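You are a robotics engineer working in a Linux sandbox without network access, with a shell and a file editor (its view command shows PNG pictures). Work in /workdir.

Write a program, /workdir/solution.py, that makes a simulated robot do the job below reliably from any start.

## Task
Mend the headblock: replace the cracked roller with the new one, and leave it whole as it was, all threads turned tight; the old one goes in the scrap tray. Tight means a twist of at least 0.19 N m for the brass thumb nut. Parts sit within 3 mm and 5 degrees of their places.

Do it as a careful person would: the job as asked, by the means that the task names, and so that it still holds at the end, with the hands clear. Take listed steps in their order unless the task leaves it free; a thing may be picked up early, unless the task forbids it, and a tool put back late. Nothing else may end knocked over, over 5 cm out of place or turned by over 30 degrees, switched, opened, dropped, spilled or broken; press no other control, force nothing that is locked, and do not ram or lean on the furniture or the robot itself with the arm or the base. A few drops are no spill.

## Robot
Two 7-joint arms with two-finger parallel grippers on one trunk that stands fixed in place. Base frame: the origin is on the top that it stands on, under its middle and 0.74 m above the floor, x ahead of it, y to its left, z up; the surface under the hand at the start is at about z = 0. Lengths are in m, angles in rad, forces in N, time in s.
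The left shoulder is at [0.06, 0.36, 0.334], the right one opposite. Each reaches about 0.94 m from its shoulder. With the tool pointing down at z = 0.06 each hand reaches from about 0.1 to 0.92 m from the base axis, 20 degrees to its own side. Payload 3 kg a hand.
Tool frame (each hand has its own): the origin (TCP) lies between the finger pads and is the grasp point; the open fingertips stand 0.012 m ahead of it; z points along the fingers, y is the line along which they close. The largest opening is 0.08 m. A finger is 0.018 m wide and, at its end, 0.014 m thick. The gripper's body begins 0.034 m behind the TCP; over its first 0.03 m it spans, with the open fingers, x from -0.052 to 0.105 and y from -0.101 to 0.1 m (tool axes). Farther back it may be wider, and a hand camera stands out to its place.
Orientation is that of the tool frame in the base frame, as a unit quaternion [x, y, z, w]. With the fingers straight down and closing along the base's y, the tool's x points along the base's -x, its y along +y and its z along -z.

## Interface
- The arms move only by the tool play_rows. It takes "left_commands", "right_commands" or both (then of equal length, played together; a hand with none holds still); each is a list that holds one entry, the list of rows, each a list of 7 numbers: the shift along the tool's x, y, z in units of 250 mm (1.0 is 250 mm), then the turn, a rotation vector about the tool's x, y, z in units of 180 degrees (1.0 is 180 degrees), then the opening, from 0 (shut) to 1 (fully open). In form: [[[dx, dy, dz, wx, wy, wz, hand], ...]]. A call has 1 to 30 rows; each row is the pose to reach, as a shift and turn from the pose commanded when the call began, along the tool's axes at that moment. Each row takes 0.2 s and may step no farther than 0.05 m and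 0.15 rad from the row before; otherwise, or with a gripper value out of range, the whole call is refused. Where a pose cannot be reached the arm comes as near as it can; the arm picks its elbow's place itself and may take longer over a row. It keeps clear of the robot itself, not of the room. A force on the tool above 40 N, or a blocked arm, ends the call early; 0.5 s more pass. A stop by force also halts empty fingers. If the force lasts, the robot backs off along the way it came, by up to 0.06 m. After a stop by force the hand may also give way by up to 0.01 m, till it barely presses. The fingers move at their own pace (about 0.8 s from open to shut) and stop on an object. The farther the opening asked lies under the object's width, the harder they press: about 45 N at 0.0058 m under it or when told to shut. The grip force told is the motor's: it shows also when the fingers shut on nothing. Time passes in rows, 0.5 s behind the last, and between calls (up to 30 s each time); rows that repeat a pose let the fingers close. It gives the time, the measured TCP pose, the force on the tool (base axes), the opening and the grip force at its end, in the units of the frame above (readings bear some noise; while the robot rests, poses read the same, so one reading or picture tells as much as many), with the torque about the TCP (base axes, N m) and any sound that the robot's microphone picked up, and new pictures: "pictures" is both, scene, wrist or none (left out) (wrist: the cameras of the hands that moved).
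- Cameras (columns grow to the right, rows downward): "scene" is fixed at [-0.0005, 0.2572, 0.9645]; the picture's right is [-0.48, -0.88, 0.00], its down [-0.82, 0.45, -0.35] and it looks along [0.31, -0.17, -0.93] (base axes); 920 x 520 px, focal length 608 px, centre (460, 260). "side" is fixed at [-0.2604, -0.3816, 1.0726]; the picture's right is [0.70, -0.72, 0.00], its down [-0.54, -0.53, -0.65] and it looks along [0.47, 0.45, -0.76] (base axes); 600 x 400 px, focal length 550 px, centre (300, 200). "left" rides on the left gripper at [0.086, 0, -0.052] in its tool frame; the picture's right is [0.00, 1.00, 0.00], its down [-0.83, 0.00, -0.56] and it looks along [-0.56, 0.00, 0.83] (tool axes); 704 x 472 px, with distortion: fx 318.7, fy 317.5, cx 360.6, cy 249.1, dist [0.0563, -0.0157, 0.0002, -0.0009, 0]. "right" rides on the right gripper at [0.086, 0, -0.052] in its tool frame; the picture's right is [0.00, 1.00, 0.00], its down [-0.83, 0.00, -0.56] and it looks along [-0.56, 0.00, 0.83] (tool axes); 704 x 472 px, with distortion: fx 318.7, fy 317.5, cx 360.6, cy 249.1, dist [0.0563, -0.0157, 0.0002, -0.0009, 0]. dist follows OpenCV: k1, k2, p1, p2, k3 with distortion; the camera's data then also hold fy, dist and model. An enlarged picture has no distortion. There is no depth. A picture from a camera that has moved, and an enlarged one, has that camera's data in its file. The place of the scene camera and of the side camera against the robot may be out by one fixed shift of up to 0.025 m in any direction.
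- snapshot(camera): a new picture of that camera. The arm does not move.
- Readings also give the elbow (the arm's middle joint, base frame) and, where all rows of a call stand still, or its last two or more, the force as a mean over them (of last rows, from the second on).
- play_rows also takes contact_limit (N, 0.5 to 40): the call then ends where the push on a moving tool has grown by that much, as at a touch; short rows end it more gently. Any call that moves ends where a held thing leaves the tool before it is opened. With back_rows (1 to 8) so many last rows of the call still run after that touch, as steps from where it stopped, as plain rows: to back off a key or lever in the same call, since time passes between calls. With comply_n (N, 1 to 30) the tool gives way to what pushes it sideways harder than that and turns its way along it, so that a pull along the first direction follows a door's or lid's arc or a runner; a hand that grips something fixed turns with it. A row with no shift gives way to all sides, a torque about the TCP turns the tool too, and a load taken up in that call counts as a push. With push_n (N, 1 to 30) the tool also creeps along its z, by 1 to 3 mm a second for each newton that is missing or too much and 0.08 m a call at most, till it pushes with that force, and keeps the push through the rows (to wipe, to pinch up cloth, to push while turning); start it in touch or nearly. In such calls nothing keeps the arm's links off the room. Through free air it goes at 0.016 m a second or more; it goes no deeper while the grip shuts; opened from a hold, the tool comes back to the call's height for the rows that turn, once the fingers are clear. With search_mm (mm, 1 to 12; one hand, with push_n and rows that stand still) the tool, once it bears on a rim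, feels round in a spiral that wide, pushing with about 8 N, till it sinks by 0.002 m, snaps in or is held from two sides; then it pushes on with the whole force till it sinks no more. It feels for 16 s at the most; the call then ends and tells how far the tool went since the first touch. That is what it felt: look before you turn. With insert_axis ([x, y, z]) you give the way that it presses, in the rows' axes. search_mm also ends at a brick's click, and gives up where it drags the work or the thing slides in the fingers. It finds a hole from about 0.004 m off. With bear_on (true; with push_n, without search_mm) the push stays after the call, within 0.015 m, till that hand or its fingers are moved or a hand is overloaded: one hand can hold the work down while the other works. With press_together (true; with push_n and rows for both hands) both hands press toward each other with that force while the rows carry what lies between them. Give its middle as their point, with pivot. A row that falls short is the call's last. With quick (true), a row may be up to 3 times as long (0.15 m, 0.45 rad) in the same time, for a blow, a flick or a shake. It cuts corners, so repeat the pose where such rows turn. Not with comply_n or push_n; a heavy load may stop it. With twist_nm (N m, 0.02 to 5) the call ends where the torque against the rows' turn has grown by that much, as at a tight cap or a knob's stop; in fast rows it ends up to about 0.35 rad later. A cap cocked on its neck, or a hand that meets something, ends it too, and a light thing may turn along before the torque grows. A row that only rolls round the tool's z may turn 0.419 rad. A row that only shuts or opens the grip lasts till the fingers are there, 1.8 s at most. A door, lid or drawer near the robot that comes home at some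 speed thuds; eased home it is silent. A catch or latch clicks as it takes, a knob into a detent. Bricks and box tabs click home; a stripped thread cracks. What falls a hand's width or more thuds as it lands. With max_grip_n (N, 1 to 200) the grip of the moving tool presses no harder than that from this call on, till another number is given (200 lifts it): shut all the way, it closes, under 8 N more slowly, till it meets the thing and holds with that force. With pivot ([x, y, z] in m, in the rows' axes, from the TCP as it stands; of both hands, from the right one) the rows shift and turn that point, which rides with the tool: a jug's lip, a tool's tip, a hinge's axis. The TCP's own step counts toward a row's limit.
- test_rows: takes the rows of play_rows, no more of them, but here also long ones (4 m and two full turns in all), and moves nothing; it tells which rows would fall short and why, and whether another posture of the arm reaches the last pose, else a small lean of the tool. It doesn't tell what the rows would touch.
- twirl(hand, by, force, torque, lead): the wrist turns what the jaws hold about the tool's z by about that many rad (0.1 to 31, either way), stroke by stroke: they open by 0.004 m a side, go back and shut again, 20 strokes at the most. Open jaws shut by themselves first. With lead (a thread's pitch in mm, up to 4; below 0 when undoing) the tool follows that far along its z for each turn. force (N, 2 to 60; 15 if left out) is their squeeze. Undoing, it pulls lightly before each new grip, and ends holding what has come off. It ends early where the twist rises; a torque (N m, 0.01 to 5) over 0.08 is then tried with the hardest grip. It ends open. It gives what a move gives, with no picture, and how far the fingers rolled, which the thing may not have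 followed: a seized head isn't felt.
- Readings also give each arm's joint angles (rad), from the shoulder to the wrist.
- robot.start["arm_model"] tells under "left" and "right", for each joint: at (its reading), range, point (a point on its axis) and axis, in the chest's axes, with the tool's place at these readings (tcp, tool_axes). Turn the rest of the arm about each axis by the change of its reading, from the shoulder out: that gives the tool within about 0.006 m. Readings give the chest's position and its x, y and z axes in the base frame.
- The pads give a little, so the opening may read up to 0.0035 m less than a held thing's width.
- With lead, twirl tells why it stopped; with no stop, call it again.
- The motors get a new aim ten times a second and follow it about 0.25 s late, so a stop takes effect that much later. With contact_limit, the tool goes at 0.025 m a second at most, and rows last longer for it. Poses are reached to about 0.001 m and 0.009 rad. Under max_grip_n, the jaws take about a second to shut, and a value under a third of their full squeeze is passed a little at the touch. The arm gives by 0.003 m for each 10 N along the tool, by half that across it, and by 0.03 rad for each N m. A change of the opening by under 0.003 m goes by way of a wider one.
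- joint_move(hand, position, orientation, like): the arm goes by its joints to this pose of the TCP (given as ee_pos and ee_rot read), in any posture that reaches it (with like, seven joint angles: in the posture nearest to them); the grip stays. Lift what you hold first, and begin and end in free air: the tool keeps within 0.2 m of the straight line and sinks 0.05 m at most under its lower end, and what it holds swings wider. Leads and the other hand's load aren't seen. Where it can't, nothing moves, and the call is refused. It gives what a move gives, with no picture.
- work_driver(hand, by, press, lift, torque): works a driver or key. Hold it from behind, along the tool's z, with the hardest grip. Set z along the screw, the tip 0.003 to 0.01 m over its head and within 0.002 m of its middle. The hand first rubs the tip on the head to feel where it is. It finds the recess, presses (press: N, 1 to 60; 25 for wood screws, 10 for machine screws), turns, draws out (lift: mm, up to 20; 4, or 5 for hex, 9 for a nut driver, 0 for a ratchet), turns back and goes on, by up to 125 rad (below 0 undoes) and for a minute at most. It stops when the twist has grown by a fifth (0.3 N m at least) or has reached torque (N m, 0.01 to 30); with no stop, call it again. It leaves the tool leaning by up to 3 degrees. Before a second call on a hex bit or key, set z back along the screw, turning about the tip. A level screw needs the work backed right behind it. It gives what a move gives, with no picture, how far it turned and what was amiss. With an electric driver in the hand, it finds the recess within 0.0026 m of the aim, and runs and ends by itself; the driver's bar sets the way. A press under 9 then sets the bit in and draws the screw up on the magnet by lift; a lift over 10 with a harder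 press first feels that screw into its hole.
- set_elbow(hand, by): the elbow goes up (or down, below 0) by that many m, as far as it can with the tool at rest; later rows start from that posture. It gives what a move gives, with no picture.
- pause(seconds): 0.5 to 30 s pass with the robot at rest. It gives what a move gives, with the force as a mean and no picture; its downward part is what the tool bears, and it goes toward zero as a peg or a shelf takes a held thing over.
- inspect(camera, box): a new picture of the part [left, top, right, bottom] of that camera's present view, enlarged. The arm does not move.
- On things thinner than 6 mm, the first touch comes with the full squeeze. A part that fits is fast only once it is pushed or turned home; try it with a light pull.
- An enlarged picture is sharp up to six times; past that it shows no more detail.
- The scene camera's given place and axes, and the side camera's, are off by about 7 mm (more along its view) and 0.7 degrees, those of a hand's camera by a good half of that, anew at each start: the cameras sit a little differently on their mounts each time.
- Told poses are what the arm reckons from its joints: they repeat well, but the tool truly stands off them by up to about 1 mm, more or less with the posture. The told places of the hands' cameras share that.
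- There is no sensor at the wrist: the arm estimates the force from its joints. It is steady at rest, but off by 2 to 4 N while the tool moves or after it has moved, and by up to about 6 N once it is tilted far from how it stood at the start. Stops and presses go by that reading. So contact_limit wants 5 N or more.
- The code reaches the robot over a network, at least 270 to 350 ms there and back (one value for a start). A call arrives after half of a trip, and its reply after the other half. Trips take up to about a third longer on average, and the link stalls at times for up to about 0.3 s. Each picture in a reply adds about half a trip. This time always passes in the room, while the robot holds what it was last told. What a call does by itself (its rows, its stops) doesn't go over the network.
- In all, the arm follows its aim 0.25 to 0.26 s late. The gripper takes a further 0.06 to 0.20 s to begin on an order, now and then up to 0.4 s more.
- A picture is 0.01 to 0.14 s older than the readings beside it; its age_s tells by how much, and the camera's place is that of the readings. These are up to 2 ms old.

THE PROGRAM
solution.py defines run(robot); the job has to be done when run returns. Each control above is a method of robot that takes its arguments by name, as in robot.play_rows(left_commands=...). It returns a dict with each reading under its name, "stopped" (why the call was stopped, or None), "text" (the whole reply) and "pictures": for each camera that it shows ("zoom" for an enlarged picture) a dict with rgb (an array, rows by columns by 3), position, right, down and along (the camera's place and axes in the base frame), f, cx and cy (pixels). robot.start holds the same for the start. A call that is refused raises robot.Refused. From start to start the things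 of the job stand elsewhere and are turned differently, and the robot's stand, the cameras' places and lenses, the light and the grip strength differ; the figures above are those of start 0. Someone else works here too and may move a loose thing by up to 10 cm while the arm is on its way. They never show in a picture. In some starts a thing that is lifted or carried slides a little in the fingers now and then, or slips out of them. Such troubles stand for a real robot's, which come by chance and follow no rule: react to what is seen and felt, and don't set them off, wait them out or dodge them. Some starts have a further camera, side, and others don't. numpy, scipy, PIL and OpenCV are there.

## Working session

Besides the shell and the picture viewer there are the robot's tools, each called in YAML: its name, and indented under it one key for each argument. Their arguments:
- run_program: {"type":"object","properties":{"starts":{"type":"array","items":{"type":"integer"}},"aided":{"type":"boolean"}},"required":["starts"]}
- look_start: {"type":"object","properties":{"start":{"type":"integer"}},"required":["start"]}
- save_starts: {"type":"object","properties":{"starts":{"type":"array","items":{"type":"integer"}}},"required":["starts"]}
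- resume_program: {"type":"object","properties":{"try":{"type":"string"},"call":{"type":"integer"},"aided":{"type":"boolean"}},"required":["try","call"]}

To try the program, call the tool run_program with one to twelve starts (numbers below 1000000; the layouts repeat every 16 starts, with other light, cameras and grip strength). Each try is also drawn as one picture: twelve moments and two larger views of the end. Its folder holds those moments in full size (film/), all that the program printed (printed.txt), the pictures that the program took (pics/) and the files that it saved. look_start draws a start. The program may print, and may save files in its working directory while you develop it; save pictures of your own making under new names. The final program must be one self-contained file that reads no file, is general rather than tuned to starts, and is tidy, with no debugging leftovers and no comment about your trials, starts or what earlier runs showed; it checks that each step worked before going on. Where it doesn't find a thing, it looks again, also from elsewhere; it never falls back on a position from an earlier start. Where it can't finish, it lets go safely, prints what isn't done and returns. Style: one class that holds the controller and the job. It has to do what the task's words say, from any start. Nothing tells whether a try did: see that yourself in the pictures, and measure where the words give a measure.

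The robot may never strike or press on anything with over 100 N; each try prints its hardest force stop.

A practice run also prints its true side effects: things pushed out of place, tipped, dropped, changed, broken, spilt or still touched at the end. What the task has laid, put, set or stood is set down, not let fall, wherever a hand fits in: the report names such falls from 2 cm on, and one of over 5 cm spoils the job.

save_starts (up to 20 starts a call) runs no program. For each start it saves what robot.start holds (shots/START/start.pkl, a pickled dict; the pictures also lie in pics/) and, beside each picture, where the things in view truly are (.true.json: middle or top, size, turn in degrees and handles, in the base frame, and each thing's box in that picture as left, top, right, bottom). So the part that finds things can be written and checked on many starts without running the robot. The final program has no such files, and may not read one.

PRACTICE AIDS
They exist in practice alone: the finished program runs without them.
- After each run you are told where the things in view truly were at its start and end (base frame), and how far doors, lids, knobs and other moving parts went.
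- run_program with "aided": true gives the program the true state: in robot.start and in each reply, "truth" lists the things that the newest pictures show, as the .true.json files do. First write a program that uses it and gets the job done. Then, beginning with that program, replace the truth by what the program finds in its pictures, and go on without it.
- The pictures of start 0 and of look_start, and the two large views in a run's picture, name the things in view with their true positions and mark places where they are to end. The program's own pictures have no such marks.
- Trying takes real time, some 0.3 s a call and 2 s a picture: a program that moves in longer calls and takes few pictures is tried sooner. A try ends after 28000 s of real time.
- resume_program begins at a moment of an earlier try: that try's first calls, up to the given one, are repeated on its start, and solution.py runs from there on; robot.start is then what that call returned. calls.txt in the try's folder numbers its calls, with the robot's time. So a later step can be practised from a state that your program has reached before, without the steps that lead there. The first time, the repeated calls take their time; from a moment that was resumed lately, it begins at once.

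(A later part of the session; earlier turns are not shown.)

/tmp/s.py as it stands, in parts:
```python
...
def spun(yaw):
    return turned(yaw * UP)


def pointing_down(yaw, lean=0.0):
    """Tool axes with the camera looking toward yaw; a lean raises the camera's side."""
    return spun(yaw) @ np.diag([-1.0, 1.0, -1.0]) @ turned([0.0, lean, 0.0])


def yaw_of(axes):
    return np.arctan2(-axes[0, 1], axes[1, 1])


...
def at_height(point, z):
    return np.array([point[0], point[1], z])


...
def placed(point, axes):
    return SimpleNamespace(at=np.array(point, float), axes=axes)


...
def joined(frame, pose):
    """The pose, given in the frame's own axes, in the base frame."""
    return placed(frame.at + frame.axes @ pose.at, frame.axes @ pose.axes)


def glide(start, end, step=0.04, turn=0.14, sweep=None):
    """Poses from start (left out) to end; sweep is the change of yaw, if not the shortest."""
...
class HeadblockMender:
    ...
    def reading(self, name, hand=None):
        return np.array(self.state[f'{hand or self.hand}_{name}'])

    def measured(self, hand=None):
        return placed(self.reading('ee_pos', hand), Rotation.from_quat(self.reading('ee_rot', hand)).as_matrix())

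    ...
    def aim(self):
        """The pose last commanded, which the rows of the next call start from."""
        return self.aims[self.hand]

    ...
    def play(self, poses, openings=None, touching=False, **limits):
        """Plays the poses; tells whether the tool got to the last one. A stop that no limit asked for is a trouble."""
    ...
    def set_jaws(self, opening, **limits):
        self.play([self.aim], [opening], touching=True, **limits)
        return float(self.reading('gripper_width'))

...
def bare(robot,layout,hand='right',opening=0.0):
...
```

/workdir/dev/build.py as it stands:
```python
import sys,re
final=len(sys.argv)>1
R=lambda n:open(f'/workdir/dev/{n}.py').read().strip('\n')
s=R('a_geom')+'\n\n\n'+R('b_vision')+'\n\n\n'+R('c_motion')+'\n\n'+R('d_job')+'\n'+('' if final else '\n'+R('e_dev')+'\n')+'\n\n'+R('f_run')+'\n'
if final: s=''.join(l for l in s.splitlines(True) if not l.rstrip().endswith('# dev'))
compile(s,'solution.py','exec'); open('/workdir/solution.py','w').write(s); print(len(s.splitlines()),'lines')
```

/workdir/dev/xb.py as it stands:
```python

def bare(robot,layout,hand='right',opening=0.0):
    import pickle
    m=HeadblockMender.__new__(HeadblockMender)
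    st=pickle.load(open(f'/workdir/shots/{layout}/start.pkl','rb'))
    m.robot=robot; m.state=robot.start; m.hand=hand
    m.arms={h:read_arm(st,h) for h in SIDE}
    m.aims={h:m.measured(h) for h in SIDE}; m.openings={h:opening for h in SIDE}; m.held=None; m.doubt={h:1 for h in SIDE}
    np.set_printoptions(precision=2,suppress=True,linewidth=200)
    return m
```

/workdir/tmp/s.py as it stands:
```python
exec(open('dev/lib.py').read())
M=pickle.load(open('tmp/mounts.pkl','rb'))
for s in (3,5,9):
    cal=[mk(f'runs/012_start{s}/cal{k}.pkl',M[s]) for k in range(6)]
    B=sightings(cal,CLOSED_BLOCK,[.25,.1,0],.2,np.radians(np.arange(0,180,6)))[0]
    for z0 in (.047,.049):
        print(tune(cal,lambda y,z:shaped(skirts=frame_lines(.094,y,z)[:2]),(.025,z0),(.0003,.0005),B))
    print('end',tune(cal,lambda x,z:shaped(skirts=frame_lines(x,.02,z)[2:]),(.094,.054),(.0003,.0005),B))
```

View /workdir/runs/027_start102/pics/155_scene.png

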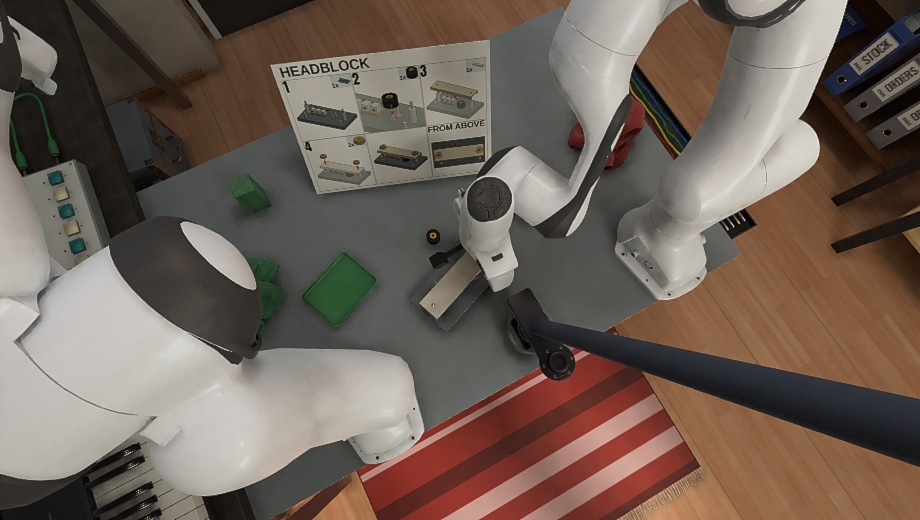

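View /workdir/runs/027_start102/film/11_296s.png

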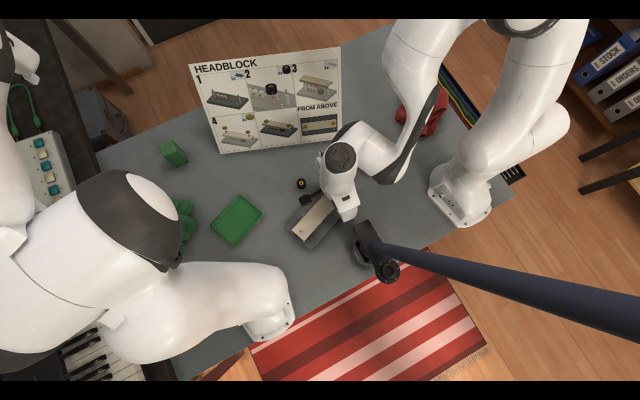

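View /workdir/runs/027_start102/pics/155_right.png

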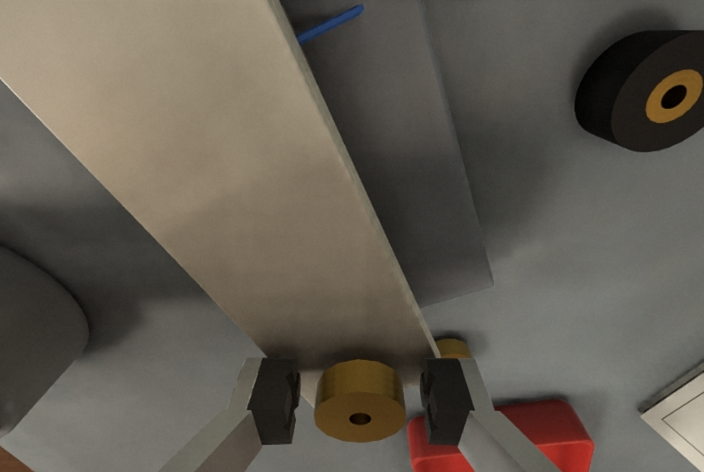

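```bash
cd /workdir && cat runs/027_start102/calls.txt | tail -8; cat > dev/x2.py <<'EOF'
def run(robot):
    m=bare(robot,6,opening=0.039)
    keep=lambda r:[x for x in r['text'].split('\n') if not x.startswith(('left_','chest'))]
    show=lambda tag,r: print(tag,[x.replace('right_','') for x in keep(r) if 'joint an' in x or 'ee_pos' in x or 'force' in x or 'time' in x or 'torque' in x])
    for k in range(3):
        r=robot.pause(seconds=2.0); show('pause',r)
    r=robot.inspect(camera='scene',box=[450,230,600,390]); cv2.imwrite('zoom.png',r['pictures']['zoom']['rgb'][...,::-1])
    r=robot.play_rows(right_commands=[[[0,0,0,0,0,0,0]]*4],max_grip_n=48); show('shut',r)
    for k in range(2):
        r=robot.pause(seconds=2.0); show('pause',r)
EOF
python3 dev/build.py; cat solution.py dev/xb.py dev/x2.py > tmp/s.py; cp tmp/s.py solution.py; dev/lg 024_start102 235 300
```

```text
113 262.9 s play_rows
114 269.6 s play_rows
115 275.6 s play_rows
116 281.6 s play_rows
117 286.4 s pause
118 290.7 s pause
119 293.0 s pause
120 295.9 s play_rows
1669 lines
237.2 stop row 7 contact [ 0.2403 -0.0494 0.0154] [ 0.24 -0.0495 0.0113] [-0.9 -0.9 3.7]
237.2 lower gap 0.1 off [0.3 0.1] [-0.9 -0.9 3.7]
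239.6 STEP take off the second nut
239.6 plan 2 margin 0.019 room 0.044 [0.1904 0.0323 0.0725] yaw 45
243.9 block q 0.86 s 334 [ 0.165 0.105 -0.0002] [ 0.7666 -0.7592 -0.158 ] turn 0.08 true off [ -0. -1. -35.2]
246.0 fetch nut q 0.88 [0.1912 0.0315 0.0653] [-0.0351 -0.0694 0.2816] true off [ 0.2 -1.5 0.3]
249.3 lower gap 0.0 off [ 0.2 -0.1] [-0.3 0. 0.5]
250.5 width 0.0246 37.8 [-1.6 2.3 0.3]
250.5 proud 0.2820385101028333 0.0
281.6 stop row 27 : the force on the tool passed its limit at 40 N (the readings are from after the stop) [0.1914 0.0308 0.0745] [0.1912 0.0315 0.0748] [-0.7 4.5 -3.8]
281.6 TROUBLE the arm met something
286.4 stop row 1 : the force on the tool passed its limit at 40 N (the readings are from after the stop) [0.1918 0.0272 0.0741] [0.1914 0.0308 0.0745] [-0.1 0.4 -0.1]
287.8 STEP take off the second nut
```

resume_program:
  try: "027_start102"
  call: 120

```text
start 102: the program ran to its end; ended at 313 s after 7 calls; force stops 5, the hardest at 40 N; side effects: head nut1 is still touched; picture: runs/028_start102/film.png
truly, at the start (base frame, m): headblock middle [0.165, 0.107, 0.035], turned -70.0 degrees; new roller middle [0.288, 0.086, 0.01], turned 168.0 degrees; head cover middle [0.165, 0.107, 0.053], turned -70.0 degrees; brass thumb nut middle [0.138, 0.18, 0.065], turned -70.0 degrees; brass thumb nut middle [0.191, 0.033, 0.065], turned -70.0 degrees; cracked roller middle [0.166, 0.069, 0.034], turned -70.0 degrees; scrap tray top [0.285, -0.171, 0.004], turned -78.0 degrees; headblock leaflet middle [0.533, 0.051, 0.133], turned -110.0 degrees; green tile block middle [0.56, 0.41, 0.048], turned 89.0 degrees; green tour shirt middle [0.343, 0.541, 0.032], its own corners (two of the hem, then the upper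 outer ends) [[0.264, 0.537, 0.001], [0.336, 0.545, 0.001], [0.392, 0.443, 0.001], [0.288, 0.618, 0.001]], the middle of its top edge [0.427, 0.519, 0.005], 20% lying open; green spares tray middle [0.277, 0.326, 0.006], turned -67.0 degrees; step two key middle [0.485, 0.739, 0.123], slid to -0.0 (shut 0.0, open 0.003); step one key middle [0.443, 0.739, 0.123], slid to -0.0 (shut 0.0, open 0.003); step three key middle [0.527, 0.739, 0.123], slid to -0.0 (shut 0.0, open 0.003); step four key middle [0.569, 0.739, 0.123], slid to -0.0 (shut 0.0, open 0.003); step five key middle [0.611, 0.739, 0.123], slid to -0.0 (shut 0.0, open 0.003)
truly, at the end (base frame, m): headblock middle [0.166, 0.087, 0.035], turned -69.0 degrees; new roller middle [0.288, 0.086, 0.01], turned 168.0 degrees; head cover middle [0.166, 0.087, 0.053], turned -69.0 degrees; brass thumb nut middle [0.24, -0.049, 0.007], turned 169.0 degrees; brass thumb nut middle [0.193, 0.014, 0.067], turned -26.0 degrees; cracked roller middle [0.167, 0.05, 0.034], turned -69.0 degrees; scrap tray middle [0.285, -0.171, 0.014], turned -78.0 degrees; green spares tray middle [0.277, 0.326, 0.006], turned -67.0 degrees; headblock leaflet middle [0.533, 0.051, 0.133], turned -110.0 degrees; step four key middle [0.569, 0.739, 0.123], slid to -0.0 (shut 0.0, open 0.003); step five key middle [0.611, 0.739, 0.123], slid to -0.0 (shut 0.0, open 0.003); step three key middle [0.527, 0.739, 0.123], slid to -0.0 (shut 0.0, open 0.003); step six key middle [0.653, 0.739, 0.123], slid to -0.0 (shut 0.0, open 0.003); step two key middle [0.485, 0.739, 0.123], slid to -0.0 (shut 0.0, open 0.003); step seven key middle [0.695, 0.739, 0.123], slid to -0.0 (shut 0.0, open 0.003); step one key middle [0.443, 0.739, 0.123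], slid to -0.0 (shut 0.0, open 0.003)
truly, parts that move: step two key slides from 0 (shut) to 3 (open) mm: -0 at the start, -0 to -0 on the way, -0 at the end; step one key slides from 0 (shut) to 3 (open) mm: -0 at the start, -0 to -0 on the way, -0 at the end; step three key slides from 0 (shut) to 3 (open) mm: -0 at the start, -0 to -0 on the way, -0 at the end; step four key slides from 0 (shut) to 3 (open) mm: -0 at the start, -0 to -0 on the way, -0 at the end; step five key slides from 0 (shut) to 3 (open) mm: -0 at the start, -0 to -0 on the way, -0 at the end; step six key slides from 0 (shut) to 3 (open) mm: -0 at the start, -0 to -0 on the way, -0 at the end; step seven key slides from 0 (shut) to 3 (open) mm: -0 at the start, -0 to -0 on the way, -0 at the end
pause ['time_s: 298.9', 'ee_pos: [0.1938, 0.0205, 0.0736]', 'wrist_force: [-1.0, 1.7, -0.4]', 'mean force: [-0.88, 1.77, -0.29]', 'wrist_torque: [-0.12, -0.01, -0.2]', 'finger_force: 2.0', 'joint angles: [-0.061, 0.503, 1.103, 2.618, -1.044, 0.522, -2.69]']
pause ['time_s: 301.7', 'ee_pos: [0.1938, 0.0205, 0.0736]', 'wrist_force: [-1.0, 1.8, -0.3]', 'mean force: [-1.0, 1.87, -0.33]', 'wrist_torque: [-0.14, 0.0, -0.2]', 'finger_force: 2.1', 'joint angles: [-0.061, 0.503, 1.103, 2.618, -1.044, 0.522, -2.69]']
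pause ['time_s: 304.5', 'ee_pos: [0.1938, 0.0204, 0.0736]', 'wrist_force: [-0.8, 1.8, 0.1]', 'mean force: [-1.05, 1.71, 0.07]', 'wrist_torque: [-0.14, -0.01, -0.22]', 'finger_force: 2.1', 'joint angles: [-0.061, 0.503, 1.103, 2.618, -1.044, 0.522, -2.69]']
shut ['time_s: 306.8', 'ee_pos: [0.1937, 0.0202, 0.0738]', 'wrist_force: [-0.3, -0.4, 0.1]', 'mean force: [-0.69, 0.55, 0.5]', 'wrist_torque: [-0.23, -0.04, -0.21]', 'finger_force: 34.9', 'joint angles: [-0.063, 0.501, 1.105, 2.618, -1.042, 0.52, -2.69]']
pause ['time_s: 309.6', 'ee_pos: [0.1937, 0.0202, 0.0738]', 'wrist_force: [0.8, -0.4, -0.2]', 'mean force: [0.12, -0.09, -0.44]', 'wrist_torque: [-0.18, 0.1, -0.15]', 'finger_force: 34.4', 'joint angles: [-0.063, 0.501, 1.105, 2.618, -1.042, 0.522, -2.69]']
pause ['time_s: 312.4', 'ee_pos: [0.1937, 0.0202, 0.0738]', 'wrist_force: [1.4, 0.1, -0.5]', 'mean force: [1.22, -0.31, -0.47]', 'wrist_torque: [-0.2, 0.18, -0.13]', 'finger_force: 35.0', 'joint angles: [-0.063, 0.501, 1.105, 2.618, -1.042, 0.522, -2.69]']
```

View /workdir/runs/028_start102/zoom.png

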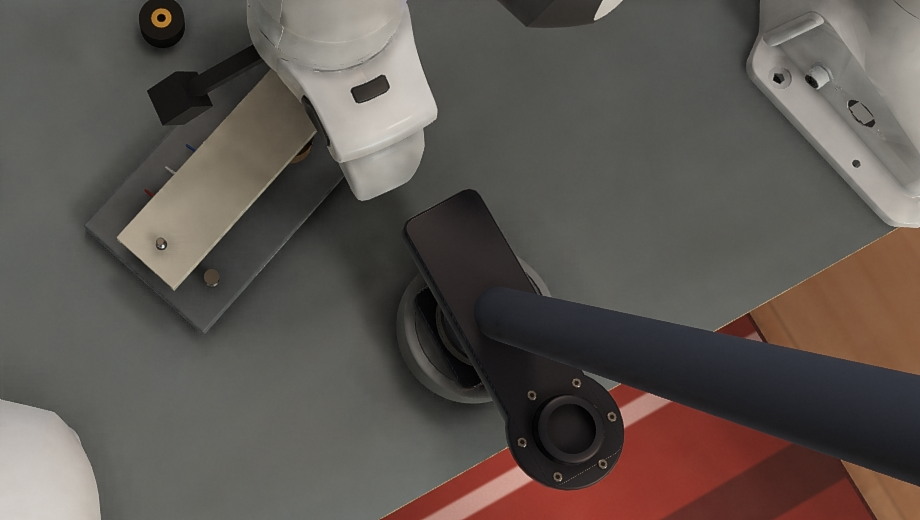

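```bash
cd /workdir && cat > dev/x2.py <<'EOF'
def run(robot):
    np.set_printoptions(precision=4,suppress=True,linewidth=200)
    show=lambda tag,r: print(tag,r['time_s'],r['right_ee_pos'],r['right_wrist_force'],r['right_wrist_torque'],r['right_joint angles'],r['right_elbow'],r['right_gripper_width'],r['right_finger_force'])
    for k in range(10):
        r=robot.inspect(camera='right',box=[300,300,420,420]); show('s',r)
EOF
cat solution.py > /dev/null; python3 dev/build.py; cat solution.py dev/xb.py dev/x2.py > tmp/s.py; cp tmp/s.py solution.py
```

```text
1669 lines
```

resume_program:
  try: "027_start102"
  call: 116

```text
start 102: the program crashed; ended at 290 s after 1 calls; force stops 1, the hardest at 40 N; side effects: head nut1 is still touched; picture: runs/029_start102/film.png
truly, at the start (base frame, m): headblock middle [0.165, 0.107, 0.035], turned -70.0 degrees; new roller middle [0.288, 0.086, 0.01], turned 168.0 degrees; head cover middle [0.165, 0.107, 0.053], turned -70.0 degrees; brass thumb nut middle [0.138, 0.18, 0.065], turned -70.0 degrees; brass thumb nut middle [0.191, 0.033, 0.065], turned -70.0 degrees; cracked roller middle [0.166, 0.069, 0.034], turned -70.0 degrees; scrap tray top [0.285, -0.171, 0.004], turned -78.0 degrees; headblock leaflet middle [0.533, 0.051, 0.133], turned -110.0 degrees; green tile block middle [0.56, 0.41, 0.048], turned 89.0 degrees; green tour shirt middle [0.343, 0.541, 0.032], its own corners (two of the hem, then the upper outer ends) [[0.264, 0.537, 0.001], [0.336, 0.545, 0.001], [0.392, 0.443, 0.001], [0.288, 0.618, 0.001]], the middle of its top edge [0.427, 0.519, 0.005], 20% lying open; green spares tray middle [0.277, 0.326, 0.006], turned -67.0 degrees; step two key middle [0.485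, 0.739, 0.123], slid to -0.0 (shut 0.0, open 0.003); step one key middle [0.443, 0.739, 0.123], slid to -0.0 (shut 0.0, open 0.003); step three key middle [0.527, 0.739, 0.123], slid to -0.0 (shut 0.0, open 0.003); step four key middle [0.569, 0.739, 0.123], slid to -0.0 (shut 0.0, open 0.003); step five key middle [0.611, 0.739, 0.123], slid to -0.0 (shut 0.0, open 0.003)
truly, at the end (base frame, m): headblock middle [0.166, 0.094, 0.035], turned -70.0 degrees; new roller middle [0.288, 0.086, 0.01], turned 168.0 degrees; head cover middle [0.166, 0.094, 0.053], turned -70.0 degrees; brass thumb nut middle [0.24, -0.049, 0.007], turned 169.0 degrees; brass thumb nut middle [0.193, 0.021, 0.068], turned -26.0 degrees; cracked roller middle [0.167, 0.056, 0.034], turned -69.0 degrees; scrap tray middle [0.285, -0.171, 0.014], turned -78.0 degrees; green spares tray middle [0.277, 0.326, 0.006], turned -67.0 degrees; headblock leaflet middle [0.533, 0.051, 0.133], turned -110.0 degrees; step four key middle [0.569, 0.739, 0.123], slid to -0.0 (shut 0.0, open 0.003); step five key middle [0.611, 0.739, 0.123], slid to -0.0 (shut 0.0, open 0.003); step three key middle [0.527, 0.739, 0.123], slid to -0.0 (shut 0.0, open 0.003); step six key middle [0.653, 0.739, 0.123], slid to -0.0 (shut 0.0, open 0.003); step two key middle [0.485, 0.739, 0.123], slid to -0.0 (shut 0.0, open 0.003); step seven key middle [0.695, 0.739, 0.123], slid to -0.0 (shut 0.0, open 0.003); step one key middle [0.443, 0.739, 0.123], slid to -0.0 (shut 0.0, open 0.003)
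truly, parts that move: step two key slides from 0 (shut) to 3 (open) mm: -0 at the start, -0 to -0 on the way, -0 at the end; step one key slides from 0 (shut) to 3 (open) mm: -0 at the start, -0 to -0 on the way, -0 at the end; step three key slides from 0 (shut) to 3 (open) mm: -0 at the start, -0 to -0 on the way, -0 at the end; step four key slides from 0 (shut) to 3 (open) mm: -0 at the start, -0 to -0 on the way, -0 at the end; step five key slides from 0 (shut) to 3 (open) mm: -0 at the start, -0 to -0 on the way, -0 at the end; step six key slides from 0 (shut) to 3 (open) mm: -0 at the start, -0 to -0 on the way, -0 at the end; step seven key slides from 0 (shut) to 3 (open) mm: -0 at the start, -0 to -0 on the way, -0 at the end
Traceback (most recent call last):
  File "solution.py", line 1684, in run
    r=robot.inspect(camera='right',box=[300,300,420,420]); show('s',r)
                                                           ~~~~^^^^^^^
  File "solution.py", line 1682, in <lambda>
    show=lambda tag,r: print(tag,r['time_s'],r['right_ee_pos'],r['right_wrist_force'],r['right_wrist_torque'],r['right_joint angles'],r['right_elbow'],r['right_gripper_width'],r['right_finger_force'])
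                                 ~^^^^^^^^^^
KeyError: 'time_s'
```

```bash
cd /workdir && for r in runs/018_* runs/016_* runs/021_* runs/024_*; do echo "== $r"; grep -h "passed its limit" $r/log.txt | sed -e 's/: the force on the tool passed its limit//; s/(the readings are from after the stop)//' | cut -c1-170 | head -12; done
```

```text
== runs/018_start13
219.7 stop stopped in row 12 (right hand) at 40 N ; the commanded pose is now the measured one [ 0.2441 -0.0923  0.0745] [ 0.2456 -0.0923  0.0748] [-0.6 -1.6 -1.2]
221.7 stop stopped in row 1 (right hand) at 40 N ; the commanded pose is now the measured one [ 0.2445 -0.0921  0.0744] [ 0.2441 -0.0923  0.0745] [ 0.3 -0.5 -1.7]
278.4 stop stopped in row 10 (right hand) at 41 N ; the commanded pose is now the measured one [ 0.2434 -0.0939  0.076 ] [ 0.2444 -0.093   0.0763] [ 0.  -0.6 -1.2]
== runs/018_start2
== runs/018_start3
161.2 stop stopped in row 3 (right hand) at 40 N ; the commanded pose is now the measured one [ 0.2394 -0.0549  0.0731] [ 0.2398 -0.054   0.074 ] [-3.3 -1.1  2.4]
191.2 stop stopped in row 8 (right hand) at 40 N ; the commanded pose is now the measured one [ 0.2381 -0.0564  0.0738] [ 0.2381 -0.0559  0.0742] [-0.5  2.3  2.3]
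226.4 stop stopped in row 12 (right hand) at 40 N ; the commanded pose is now the measured one [ 0.2367 -0.0578  0.0743] [ 0.2371 -0.0568  0.0742] [-0.5 -1.5  0.7]
231.4 stop stopped in row 1 (right hand) at 40 N ; the commanded pose is now the measured one [ 0.237  -0.0622  0.074 ] [ 0.2367 -0.0578  0.0743] [-2.1  0.7  1.7]
== runs/018_start4
150.7 stop stopped in row 10 (right hand) at 40 N ; the commanded pose is now the measured one [ 0.3384 -0.0891  0.0726] [ 0.3387 -0.0882  0.073 ] [-1.7 -0.1 -0.5]
183.8 stop stopped in row 12 (right hand) at 40 N ; the commanded pose is now the measured one [ 0.3393 -0.091   0.0735] [ 0.3396 -0.0903  0.074 ] [ 0.6 -1.9 -1.8]
== runs/018_start5
157.4 stop stopped in row 6 (right hand) at 40 N ; the commanded pose is now the measured one [0.2137 0.0458 0.0725] [0.2136 0.0464 0.0732] [ 0.4 -1.2  1.9]
== runs/018_start6
== runs/018_start7
320.0 stop stopped in row 10 (right hand) at 40 N ; the commanded pose is now the measured one [0.1705 0.0757 0.0727] [0.1716 0.0773 0.0729] [ 1.9 -0.4 -0.8]
368.9 stop stopped in row 10 (right hand) at 40 N ; the commanded pose is now the measured one [0.172  0.0745 0.0739] [0.1724 0.0747 0.074 ] [ 2.2 -1.  -0.1]
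== runs/018_start9
233.0 stop stopped in row 8 (right hand) at 40 N ; the commanded pose is now the measured one [ 0.1851 -0.0653  0.0732] [ 0.1856 -0.0649  0.074 ] [-1.6 -1.3  1.1]
242.2 stop stopped in row 1 (right hand) at 40 N ; the commanded pose is now the measured one [ 0.1804 -0.0696  0.0729] [ 0.1851 -0.0653  0.0732] [-1.3  0.8  0.6]
284.4 stop stopped in row 3 (right hand) at 54 N ; the commanded pose is now the measured one [ 0.181  -0.0702  0.0746] [ 0.1819 -0.0708  0.0748] [-0.2  0.4  0.3]
288.1 stop stopped in row 1 (right hand) at 55 N ; the commanded pose is now the measured one [ 0.1817 -0.0723  0.0736] [ 0.181  -0.0702  0.0746] [-0.3  0.1  2.1]
329.8 stop stopped in row 7 (right hand) at 45 N ; the commanded pose is now the measured one [ 0.18   -0.0742  0.0751] [ 0.1812 -0.0738  0.0755] [2.8 0.2 1.2]
367.3 stop stopped in row 12 (right hand) at 52 N ; the commanded pose is now the measured one [ 0.1796 -0.0748  0.0759] [ 0.1807 -0.0749  0.0765] [ 1.3 -1.   1.1]
566.0 stop stopped in row 2 (right hand) at 40 N ; the commanded pose is now the measured one [ 0.1566 -0.0375  0.0446] [ 0.1562 -0.0376  0.0683] [-1.4  0.5  0.6]
852.8 stop stopped in row 5 (right hand) at 60 N ; the commanded pose is now the measured one [ 0.1797 -0.0775  0.0758] [ 0.1791 -0.077   0.0752] [-1.5 -6.8 11. ]
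859.5 stop stopped in row 2 (right hand) at 50 N ; the commanded pose is now the measured one [ 0.1795 -0.0777  0.0757] [ 0.1797 -0.0775  0.0754] [ -5.  -14.4  25.6]
866.5 stop stopped in row 2 (right hand) at 44 N ; the commanded pose is now the measured one [ 0.1793 -0.0778  0.0756] [ 0.1795 -0.0777  0.0754] [-3.8 -7.4 15.7]
873.2 stop stopped in row 2 (right hand) at 62 N ; the commanded pose is now the measured one [ 0.1787 -0.0776  0.0753] [ 0.1793 -0.0778  0.0753] [ -4.6 -13.2  28.1]
880.0 stop stopped in row 3 (right hand) at 48 N ; the commanded pose is now the measured one [ 0.1786 -0.0772  0.0753] [ 0.1787 -0.0776  0.0751] [-5.  -8.3 21.4]
== runs/016_start0
== runs/016_start1
== runs/016_start2
== runs/016_start5
401.7 stop stopped in row 5 (right hand) at 40 N ; the commanded pose is now the measured one [0.2184 0.1178 0.072 ] [0.2002 0.1299 0.054 ] [ 0.7 -0.8  3. ]
406.2 stop stopped in row 1 (right hand) at 40 N ; the commanded pose is now the measured one [0.2404 0.1704 0.0705] [0.2401 0.1698 0.054 ] [ 0.  -1.   3.8]
408.2 stop stopped in row 4 (right hand) at 40 N ; the commanded pose is now the measured one [0.2251 0.1897 0.0722] [0.2002 0.2099 0.054 ] [ 0.9 -2.3  2.9]
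411.4 stop stopped in row 2 (right hand) at 47 N ; the commanded pose is now the measured one [0.2027 0.1398 0.0744] [0.1602 0.1699 0.054 ] [0.9 0.6 2.8]
413.9 stop stopped in row 6 (right hand) at 40 N ; the commanded pose is now the measured one [0.2014 0.1607 0.0704] [0.2001 0.2102 0.054 ] [0.5 0.2 1.9]
460.4 stop stopped in row 17 (right hand) at 41 N ; the commanded pose is now the measured one [0.2263 0.1903 0.072 ] [0.2    0.2106 0.0544] [-0.1 -1.1  4.4]
468.0 stop stopped in row 3 (right hand) at 44 N ; the commanded pose is now the measured one [0.2011 0.1359 0.0707] [0.1994 0.13   0.0544] [ 0.2 -0.1  2.9]
472.2 stop stopped in row 14 (right hand) at 40 N ; the commanded pose is now the measured one [0.1841 0.1266 0.0702] [0.1529 0.1159 0.0578] [ 1.8 -0.4  2.4]
475.2 stop stopped in row 9 (right hand) at 40 N ; the commanded pose is now the measured one [0.1758 0.1401 0.0694] [0.1603 0.1705 0.0544] [-0.3 -1.8  2.5]
479.4 stop stopped in row 3 (right hand) at 40 N ; the commanded pose is now the measured one [0.1919 0.1846 0.0705] [0.2003 0.2095 0.0544] [ 0.5 -1.3  2.5]
481.4 stop stopped in row 4 (right hand) at 40 N ; the commanded pose is now the measured one [0.1981 0.2015 0.0703] [0.2005 0.2097 0.0544] [-0.2 -1.5  1.9]
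484.1 stop stopped in row 7 (right hand) at 40 N ; the commanded pose is now the measured one [0.193  0.2161 0.0703] [0.2    0.2094 0.0544] [-0.8 -0.7  1.9]
== runs/021_start10
== runs/021_start13
== runs/021_start3
677.7 stop stopped in row 2 (left hand) at 40 N ; the commanded pose is now the measured one [ 0.2414 -0.0503  0.0782] [ 0.2409 -0.0539  0.0838] [ 1.5 -0.9  1.5]
== runs/021_start4
== runs/021_start6
== runs/021_start9
555.6 stop stopped in row 2 (right hand) at 40 N ; the commanded pose is now the measured one [ 0.1627 -0.029   0.0448] [ 0.1623 -0.0287  0.0692] [-0.7 -0.9  0.6]
== runs/024_start101
== runs/024_start102
281.6 stop stopped in row 27 (right hand) at 40 N ; the commanded pose is now the measured one [0.1914 0.0308 0.0745] [0.1912 0.0315 0.0748] [-0.7  4.5 -3.8]
286.4 stop stopped in row 1 (right hand) at 40 N ; the commanded pose is now the measured one [0.1918 0.0272 0.0741] [0.1914 0.0308 0.0745] [-0.1  0.4 -0.1]
== runs/024_start103
== runs/024_start104
== runs/024_start107
== runs/024_start108
332.0 stop stopped in row 1 (right hand) at 40 N ; the commanded pose is now the measured one [0.4209 0.1303 0.049 ] [0.4205 0.1303 0.0302] [ 1.   0.6 -0.9]
337.5 stop stopped in row 1 (right hand) at 40 N ; the commanded pose is now the measured one [0.4192 0.1318 0.0393] [0.42   0.1305 0.0299] [ 1.3  0.8 -0.6]
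== runs/024_start110
== runs/024_start111
```

```bash
cd /workdir && cat dev/e13.py; cat runs/019_start5/printed.txt | cut -c1-200 | head -40; cat runs/020_start5/printed.txt | cut -c1-200 | head -40; dev/lg 018_start9 180 240; grep -n "23[0-9]\.\|22[0-9]\.\|21[0-9]\." runs/018_start9/calls.txt
```

```text
def run(robot):
    b = B(robot); h = 'right'; b.grip[h] = 0.0
    p0, R0 = b.pose(h)
    def brief(tag, rep):
        p, R = b.pose(h)
        print(tag, 't%.1f' % rep['time_s'], ((p - p0) * 1e3).round(1), 'a %.0f' % np.degrees(ang()), 'tilt %.1f' % np.degrees(np.arccos(-R[2,2])), 'F', rep['right_wrist_force'], 'q', np.round(rep['right_joint angles'], 2), (rep['stopped'] or '')[10:18], (rep['stopped'] or '')[50:75])
    def at(a, g, dz=0): return (p0 + [0, 0, dz], Rot.from_euler('z', a).as_matrix() @ R0, g)
    def ang(): return (np.arctan2(*(b.pose(h)[1] @ R0.T)[[1, 0], 0]) + .3) % (2 * np.pi) - .3
    def rows(poses, **kw):
        rep = None
        for i in range(0, len(poses), 30):
            p, R = b.cmd[h]; out = []; last = np.zeros(3)
            for q, S, g in poses[i:i+30]:
                w = Rot.from_matrix(R.T @ S).as_rotvec(); w2 = w * (1 - 2*np.pi/max(np.linalg.norm(w), 1e-6))
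                last = w if np.linalg.norm(w - last) < np.pi else w2
                out.append([float(x) for x in (*(R.T @ (q-p)/0.25), *(last/np.pi), g)])
            rep = b.call('play_rows', right_commands=[out], **kw); b.cmd[h] = poses[i:i+30][-1][:2]
            if rep['stopped']: b.sync(h); break
        return rep
    def back():
        a = ang(); rows([(*b.cmd[h], .46)] * 2 + [at(a, .46)] + [at(x, .46) for x in np.linspace(a, 0, 14)[1:]] + [at(0, .46), at(0, 0), at(0, 0)])
    def stroke(step, g=0, **kw):
        n = int(np.ceil(4.7 / step)); brief(f'stroke {step} g{g} {kw}', rows([at(x, g, x * .00016) for x in np.linspace(0, 4.7, n + 1)[1:]], **kw)); back()
    stroke(.4, contact_limit=15); stroke(.2, contact_limit=15); stroke(.1, contact_limit=15)
    stroke(.2, contact_limit=25)
    rows([at(0, .46)] * 2); stroke(.4, .46, contact_limit=8)
    for turn in (2.3, 4.3):
        q = np.array(b.last['right_joint angles']); q[6] -= turn; p, R = b.pose(h)
        try:
            rep = b.call('joint_move', hand=h, position=(p + [0, 0, turn * .00016]).tolist(), orientation=Rot.from_matrix(Rot.from_euler('z', turn).as_matrix() @ R).as_quat().tolist(), like=q.tolist()); b.sync(h); brief('joint', rep)
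            print('   ', [x for x in rep['text'].split('\n') if not x.startswith(('left_', 'right_', 'chest', 'time_s'))])
        except robot.Refused as e: print('refused', e)
        back()
start t155.5 [0. 0. 0.] yaw 23 F [0.8, -0.6, 1.8] T [0.05, 0.16, 0.02] q [ 0.39  0.34  0.71  2.57 -0.62  0.38  1.26] el [ 0.19 -0.25  0.61] 
open fwd t160.4 [-0.8  0.4 -0.3] yaw -67 F [0.1, -0.7, 0.4] T [-0.08, 0.05, 0.07] q [-0.2   0.87  1.24  2.49 -1.31  0.84 -3.04] el [ 0.33 -0.33  0.52] 
open back t163.9 [-0.8  0.5  0.1] yaw 22 F [0.5, -1.0, 0.4] T [-0.06, 0.1, 0.15] q [ 0.38  0.34  0.72  2.57 -0.64  0.38  1.28] el [ 0.19 -0.25  0.61] 
held 2 t166.8 [-0.6 -0.7  0. ] yaw 68 F [0.0, -6.1, 1.5] T [-0.04, 0.08, 0.09] q [ 0.2   0.41  0.87  2.55 -0.8   0.44  0.6 ] el [ 0.22 -0.26  0.6 ] 
held 4 t168.1 [-0.7 -0.7  0.2] yaw 81 F [0.2, 2.5, -1.3] T [-0.11, -0.26, 0.09] q [ 0.17  0.43  0.9   2.55 -0.84  0.46  0.39] el [ 0.22 -0.27  0.6 ] stopped in row 2 (right hand): the force on the too
Traceback (most recent call last):
  File "solution.py", line 85, in run
    brief(f'held {k}', b.play(h, [at((k - 1) * np.pi / 8, 0, 0.0000625 * (k - 1)), at(k * np.pi / 8, 0, 0.0000625 * k)]))
                       ~~~~~~^^^^^^^^^^^^^^^^^^^^^^^^^^^^^^^^^^^^^^^^^^^^^^^^^^^^^^^^^^^^^^^^^^^^^^^^^^^^^^^^^^^^^^^^^^^
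  File "solution.py", line 33, in play
    rep = s.call('play_rows', **{h+'_commands': s.rows(h, part)}, **kw)
  File "solution.py", line 15, in call
    rep = getattr(s.r, name)(**kw)
Refused: row 1 steps farther than a row can; nothing moved
stroke 0.4 g0 {'contact_limit': 15} t157.2 [-0.5 -0.6  0.1] a 62 tilt 0.2 F [0.1, -2.0, 1.9] q [ 0.16  0.44  0.91  2.54 -0.84  0.46  0.33]  row 5 ( ol passed its limit at 40
stroke 0.2 g0 {'contact_limit': 15} t168.3 [ 0.5 -1.3  1. ] a 269 tilt 0.2 F [-1.2, -6.4, 1.4] q [-0.2   0.86  1.24  2.49 -1.3   0.84 -3.03]  
stroke 0.1 g0 {'contact_limit': 15} t185.7 [ 0.2 -1.2  0.3] a 269 tilt 0.3 F [-0.1, -6.7, 1.3] q [-0.2   0.86  1.24  2.49 -1.3   0.83 -3.03]  
stroke 0.2 g0 {'contact_limit': 25} t197.5 [ 0.5 -1.1  1.1] a 269 tilt 0.1 F [-0.9, -6.0, 2.8] q [-0.2   0.86  1.24  2.49 -1.3   0.84 -3.04]  
stroke 0.4 g0.46 {'contact_limit': 8} t208.6 [0.2 0.3 0.8] a 269 tilt 0.4 F [0.6, 0.2, 0.9] q [-0.2   0.87  1.24  2.49 -1.31  0.84 -3.03]  
joint t218.2 [ 0.7 -0.6  0.1] a 131 tilt 0.3 F [0.7, -0.1, 2.3] q [ 0.35  0.35  0.74  2.57 -0.65  0.39 -1.02]  
    ['stops so far: 1, the hardest at 40 N']
joint t230.5 [ 0.  -0.2  0.1] a 247 tilt 0.0 F [2.3, 1.8, 0.6] q [ 0.78  0.26  0.37  2.6  -0.3   0.32 -3.28]  
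    ['stops so far: 1, the hardest at 40 N']
191.3 grip nut q 0.92 [ 0.4636 0.5609 0.2267 0.0126 -0.3649 0.0001] w 0.0246 true off [-0.2 0. 0.4]
191.3 proud 6.416156888588903 5.8
193.3 grip nut q 0.94 [-0.1277 0.0903 -0.4538 0.0029 0.2994 0. ] w 0.0246 true off [0.3 0.3 0.5]
193.3 away True q 0.76 -> 0.67 [ 0.2568 -0.225 0.0433] [-1. -0.2 -0.8]
195.9 plan 7 margin 0.100 room 0.015 [0.2796 0.0305 0.0186] yaw -150
199.5 grip nut q 0.99 [ 0.3251 -0.0958 0.3624 0.0042 -0.2918 0. ] w 0.0246 true off [ 0.2 0.4 -0.2]
203.7 stop row 7 contact [0.2796 0.0306 0.0154] [0.2793 0.0302 0.011 ] [-0.6 -0.2 0.8]
203.7 lower gap 0.4 off [0.3 0.4] [-0.6 -0.2 0.8]
206.3 STEP take off the second nut
206.3 plan 2 margin 0.017 room 0.044 [ 0.1865 -0.0647 0.0725] yaw 45
212.5 plan 1 margin 0.017 room 0.044 [ 0.1865 -0.0647 0.0725] yaw 22
214.9 block q 0.93 s 376 [ 0.1637 0.0096 -0.0002] [-0.364 -0.3761 -0.2448] turn -0.22 true off [ 0.7 -0.4 -35.2]
217.1 fetch nut q 0.88 [ 0.1856 -0.0649 0.0658] [-0.3141 0.2555 0.802 ] true off [-0.4 0.1 0.8]
220.8 lower gap -0.3 off [-0.5 0. ] [-0.7 0.6 1.1]
222.2 width 0.0261 36.2 [0. 2.9 0.1]
222.2 proud 0.8020890324645646 0.0
233.0 stop row 8 : the force on the tool passed its limit at 40 N (the readings are from after the stop) [ 0.1851 -0.0653 0.0732] [ 0.1856 -0.0649 0.074 ] [-1.6 -1.3 1.1]
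233.0 TROUBLE the arm met something
105:105 212.5 s joint_move
106:106 212.9 s test_rows
107:107 213.4 s test_rows
108:108 214.9 s play_rows
109:109 215.4 s snapshot
110:110 217.1 s play_rows
111:111 217.4 s snapshot
112:112 218.9 s play_rows
113:113 220.8 s play_rows
114:114 222.2 s play_rows
115:115 225.6 s play_rows
116:116 230.7 s play_rows
117:117 233.0 s play_rows
```

```bash
cd /workdir && cat > dev/x2.py <<'EOF'
def run(robot):
    m=bare(robot,9); m.note=lambda *a: None
    start=placed(m.aim.at,pointing_down(yaw_of(m.aim.axes))); m.aims['right']=start
    def roll(turn,step):
        count=int(np.ceil(abs(turn)/step)); rise=turn/6283
        poses=[joined(m.aim,placed([0,0,-s*rise],spun(-s*turn))) for s in np.arange(1,count+1)/count]
        try: m.play(poses,touching=True); return ''
        except Trouble: return m.state['stopped'][11:17]+m.state['stopped'][-99:-88]+' y%.0f'%np.degrees(yaw_of(m.aim.axes))
    def home(z,grip):
        for _ in range(3):
            with suppress(Trouble): m.set_jaws(0.037); break
        at=at_height(m.measured().at,z)
        sweep=-((yaw_of(m.aim.axes)-yaw_of(start.axes)+0.3)%(2*np.pi)-0.3)
        m.play(glide(m.aim,placed(at,start.axes),turn=0.14,sweep=sweep),touching=True)
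        m.set_jaws(0.0,max_grip_n=grip)
    for k in range(2):
        print('first',roll(4.71,0.16)); home(start.at[2]+0.00075*(k+1),48)
    z=start.at[2]+0.0015
    for step,grip in ((0.4,48),(0.4,12),(0.4,22),(0.16,48),(0.16,12)):
        home(z,grip); out=[]
        for k in range(5):
            for turn in (4.71,-4.71):
                r=roll(turn,step); out.append(r or '%.0f'%np.linalg.norm(m.reading('wrist_force')))
                if r: home(z,grip); break
        print(step,grip,m.reading('finger_force'),m.reading('gripper_width'),out,m.measured().at*1e3)
EOF
python3 dev/build.py; cat solution.py dev/xb.py dev/x2.py > tmp/s.py; cp tmp/s.py solution.py
```

```text
1669 lines
```

resume_program:
  try: "018_start9"
  call: 114

```text
start 9: the program ran to its end; ended at 549 s after 87 calls; force stops 7, the hardest at 56 N; side effects: head nut1 is still touched; picture: runs/030_start9/film.png
truly, at the start (base frame, m): headblock middle [0.164, 0.01, 0.035], turned -73.0 degrees; new roller middle [0.145, 0.182, 0.01], turned -7.0 degrees; head cover middle [0.164, 0.01, 0.053], turned -73.0 degrees; brass thumb nut middle [0.141, 0.085, 0.065], turned -73.0 degrees; brass thumb nut middle [0.186, -0.064, 0.065], turned -73.0 degrees; cracked roller middle [0.162, -0.028, 0.034], turned -73.0 degrees; scrap tray top [0.325, -0.205, 0.004], turned -84.0 degrees; headblock leaflet middle [0.547, -0.083, 0.133], turned -78.0 degrees; green tile block middle [0.56, 0.36, 0.048], turned 89.0 degrees; green spares tray middle [0.295, 0.221, 0.006], turned -93.0 degrees; green tour shirt middle [0.343, 0.491, 0.032], its own corners (two of the hem, then the upper outer ends) [[0.264, 0.487, 0.001], [0.336, 0.495, 0.001], [0.392, 0.393, 0.001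], [0.288, 0.568, 0.001]], the middle of its top edge [0.427, 0.469, 0.005], 20% lying open
truly, at the end (base frame, m): headblock middle [0.161, -0.002, 0.035], turned -75.0 degrees; new roller middle [0.145, 0.182, 0.01], turned -7.0 degrees; head cover middle [0.161, -0.001, 0.053], turned -75.0 degrees; brass thumb nut middle [0.28, 0.031, 0.007], turned 143.0 degrees; brass thumb nut middle [0.181, -0.077, 0.068], turned 180.0 degrees; cracked roller middle [0.158, -0.039, 0.034], turned -75.0 degrees; scrap tray top [0.325, -0.205, 0.004], turned -84.0 degrees; scrap tray middle [0.325, -0.205, 0.014], turned -84.0 degrees; green spares tray middle [0.295, 0.221, 0.006], turned -93.0 degrees; headblock leaflet middle [0.547, -0.083, 0.133], turned -78.0 degrees; step four key middle [0.569, 0.689, 0.123], slid to -0.0 (shut 0.0, open 0.003); step five key middle [0.611, 0.689, 0.123], slid to -0.0 (shut 0.0, open 0.003); step three key middle [0.527, 0.689, 0.123], slid to -0.0 (shut 0.0, open 0.003); step six key middle [0.653, 0.689, 0.123], slid to -0.0 (shut 0.0, open 0.003); step two key middle [0.485, 0.689, 0.123], slid to -0.0 (shut 0.0, open 0.003); step seven key middle [0.695, 0.689, 0.123], slid to -0.0 (shut 0.0, open 0.003)
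truly, parts that move: step four key slides from 0 (shut) to 3 (open) mm: -0 at the start, -0 to -0 on the way, -0 at the end; step five key slides from 0 (shut) to 3 (open) mm: -0 at the start, -0 to -0 on the way, -0 at the end; step three key slides from 0 (shut) to 3 (open) mm: -0 at the start, -0 to -0 on the way, -0 at the end; step six key slides from 0 (shut) to 3 (open) mm: -0 at the start, -0 to -0 on the way, -0 at the end; step two key slides from 0 (shut) to 3 (open) mm: -0 at the start, -0 to -0 on the way, -0 at the end; step seven key slides from 0 (shut) to 3 (open) mm: -0 at the start, -0 to -0 on the way, -0 at the end
first 
first 
0.4 48 36.6 0.025 ['2', '3', 'row 6 ts limit at y118', 'row 1 ts limit at y23', 'row 7 ts limit at y133', 'row 12ts limit at y-79'] [181.2 -75.7  74. ]
0.4 12 10.9 0.025 ['2', '8', '5', '5', '3', '2', '3', '11', '2', '6'] [181.4 -75.9  73.4]
0.4 22 20.7 0.0246 ['3', '2', '3', '3', '4', '2', '3', '2', '5', '3'] [181.3 -76.7  73.8]
0.16 48 35.5 0.0246 ['2', '4', '3', '2', '2', '4', '4', '2', '4', '2'] [181.3 -76.3  73.3]
0.16 12 9.9 0.025 ['7', '6', '3', '8', '2', '8', '5', '4', '3', '11'] [181.6 -76.7  73.2]
```

```bash
cd /workdir
cat runs/02[14]_*/log.txt runs/018_*/log.txt | grep " stop " | sed -e 's/^[0-9.]* stop //; s/\[.*//; s/[0-9.]\+/N/g' | sort | uniq -c | sort -rn | cut -c1-330; cat dev/lg; grep -n "TROUBLE" runs/024_*/log.txt
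```

```text
    146 stopped in row N (right hand): the force on the tool changed by as much as was asked; the commanded pose now lies on the row's line, as far along as the tool got 
     39 stopped in row N (right hand): the force on the tool passed its limit at N N (the readings are from after the stop); the commanded pose is now the measured one 
     35 stopped in row N (right hand): the torque grew by the amount asked; the commanded pose is now the measured one 
     23 stopped in row N (left hand): the force on the tool changed by as much as was asked; the commanded pose now lies on the row's line, as far along as the tool got 
      9 stopped in row N (right hand): it sank and bears again, or is held from two sides; the commanded pose is now the measured one 
      6 stopped in row N (left hand): the torque grew by the amount asked; the commanded pose is now the measured one 
      2 stopped in row N (right hand): the held thing left the tool; the commanded pose is now the measured one 
      1 stopped in row N (left hand): the force on the tool passed its limit at N N (the readings are from after the stop); the commanded pose is now the measured one 
      1 stopped in row N (left hand): it sank and bears again, or is held from two sides; the commanded pose is now the measured one 
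      1 None 
#!/bin/bash
# lg run t0 t1 [exclude regex]
awk -v a=$2 -v b=$3 '$1>=a && $1<=b' /workdir/runs/$1/log.txt | grep -v -E " (${4:-look|sight|regrip}) " | sed 's/stopped in row/row/; s/(right hand): the force on the tool changed by as much as was asked; the commanded pose now lies on the row.s line, as far along as the tool got/contact/; s/; the commanded pose is now the measured one//; s/(right hand)//; s/  */ /g' | cut -c1-190
runs/024_start102/log.txt:91:281.6 TROUBLE the arm met something
runs/024_start107/log.txt:124:392.8 TROUBLE the scrap tray is not to be seen
runs/024_start107/log.txt:155:444.0 TROUBLE the scrap tray is not to be seen
runs/024_start108/log.txt:101:332.0 TROUBLE the arm met something
runs/024_start111/log.txt:120:370.7 TROUBLE the cracked roller slipped out of the fingers
```

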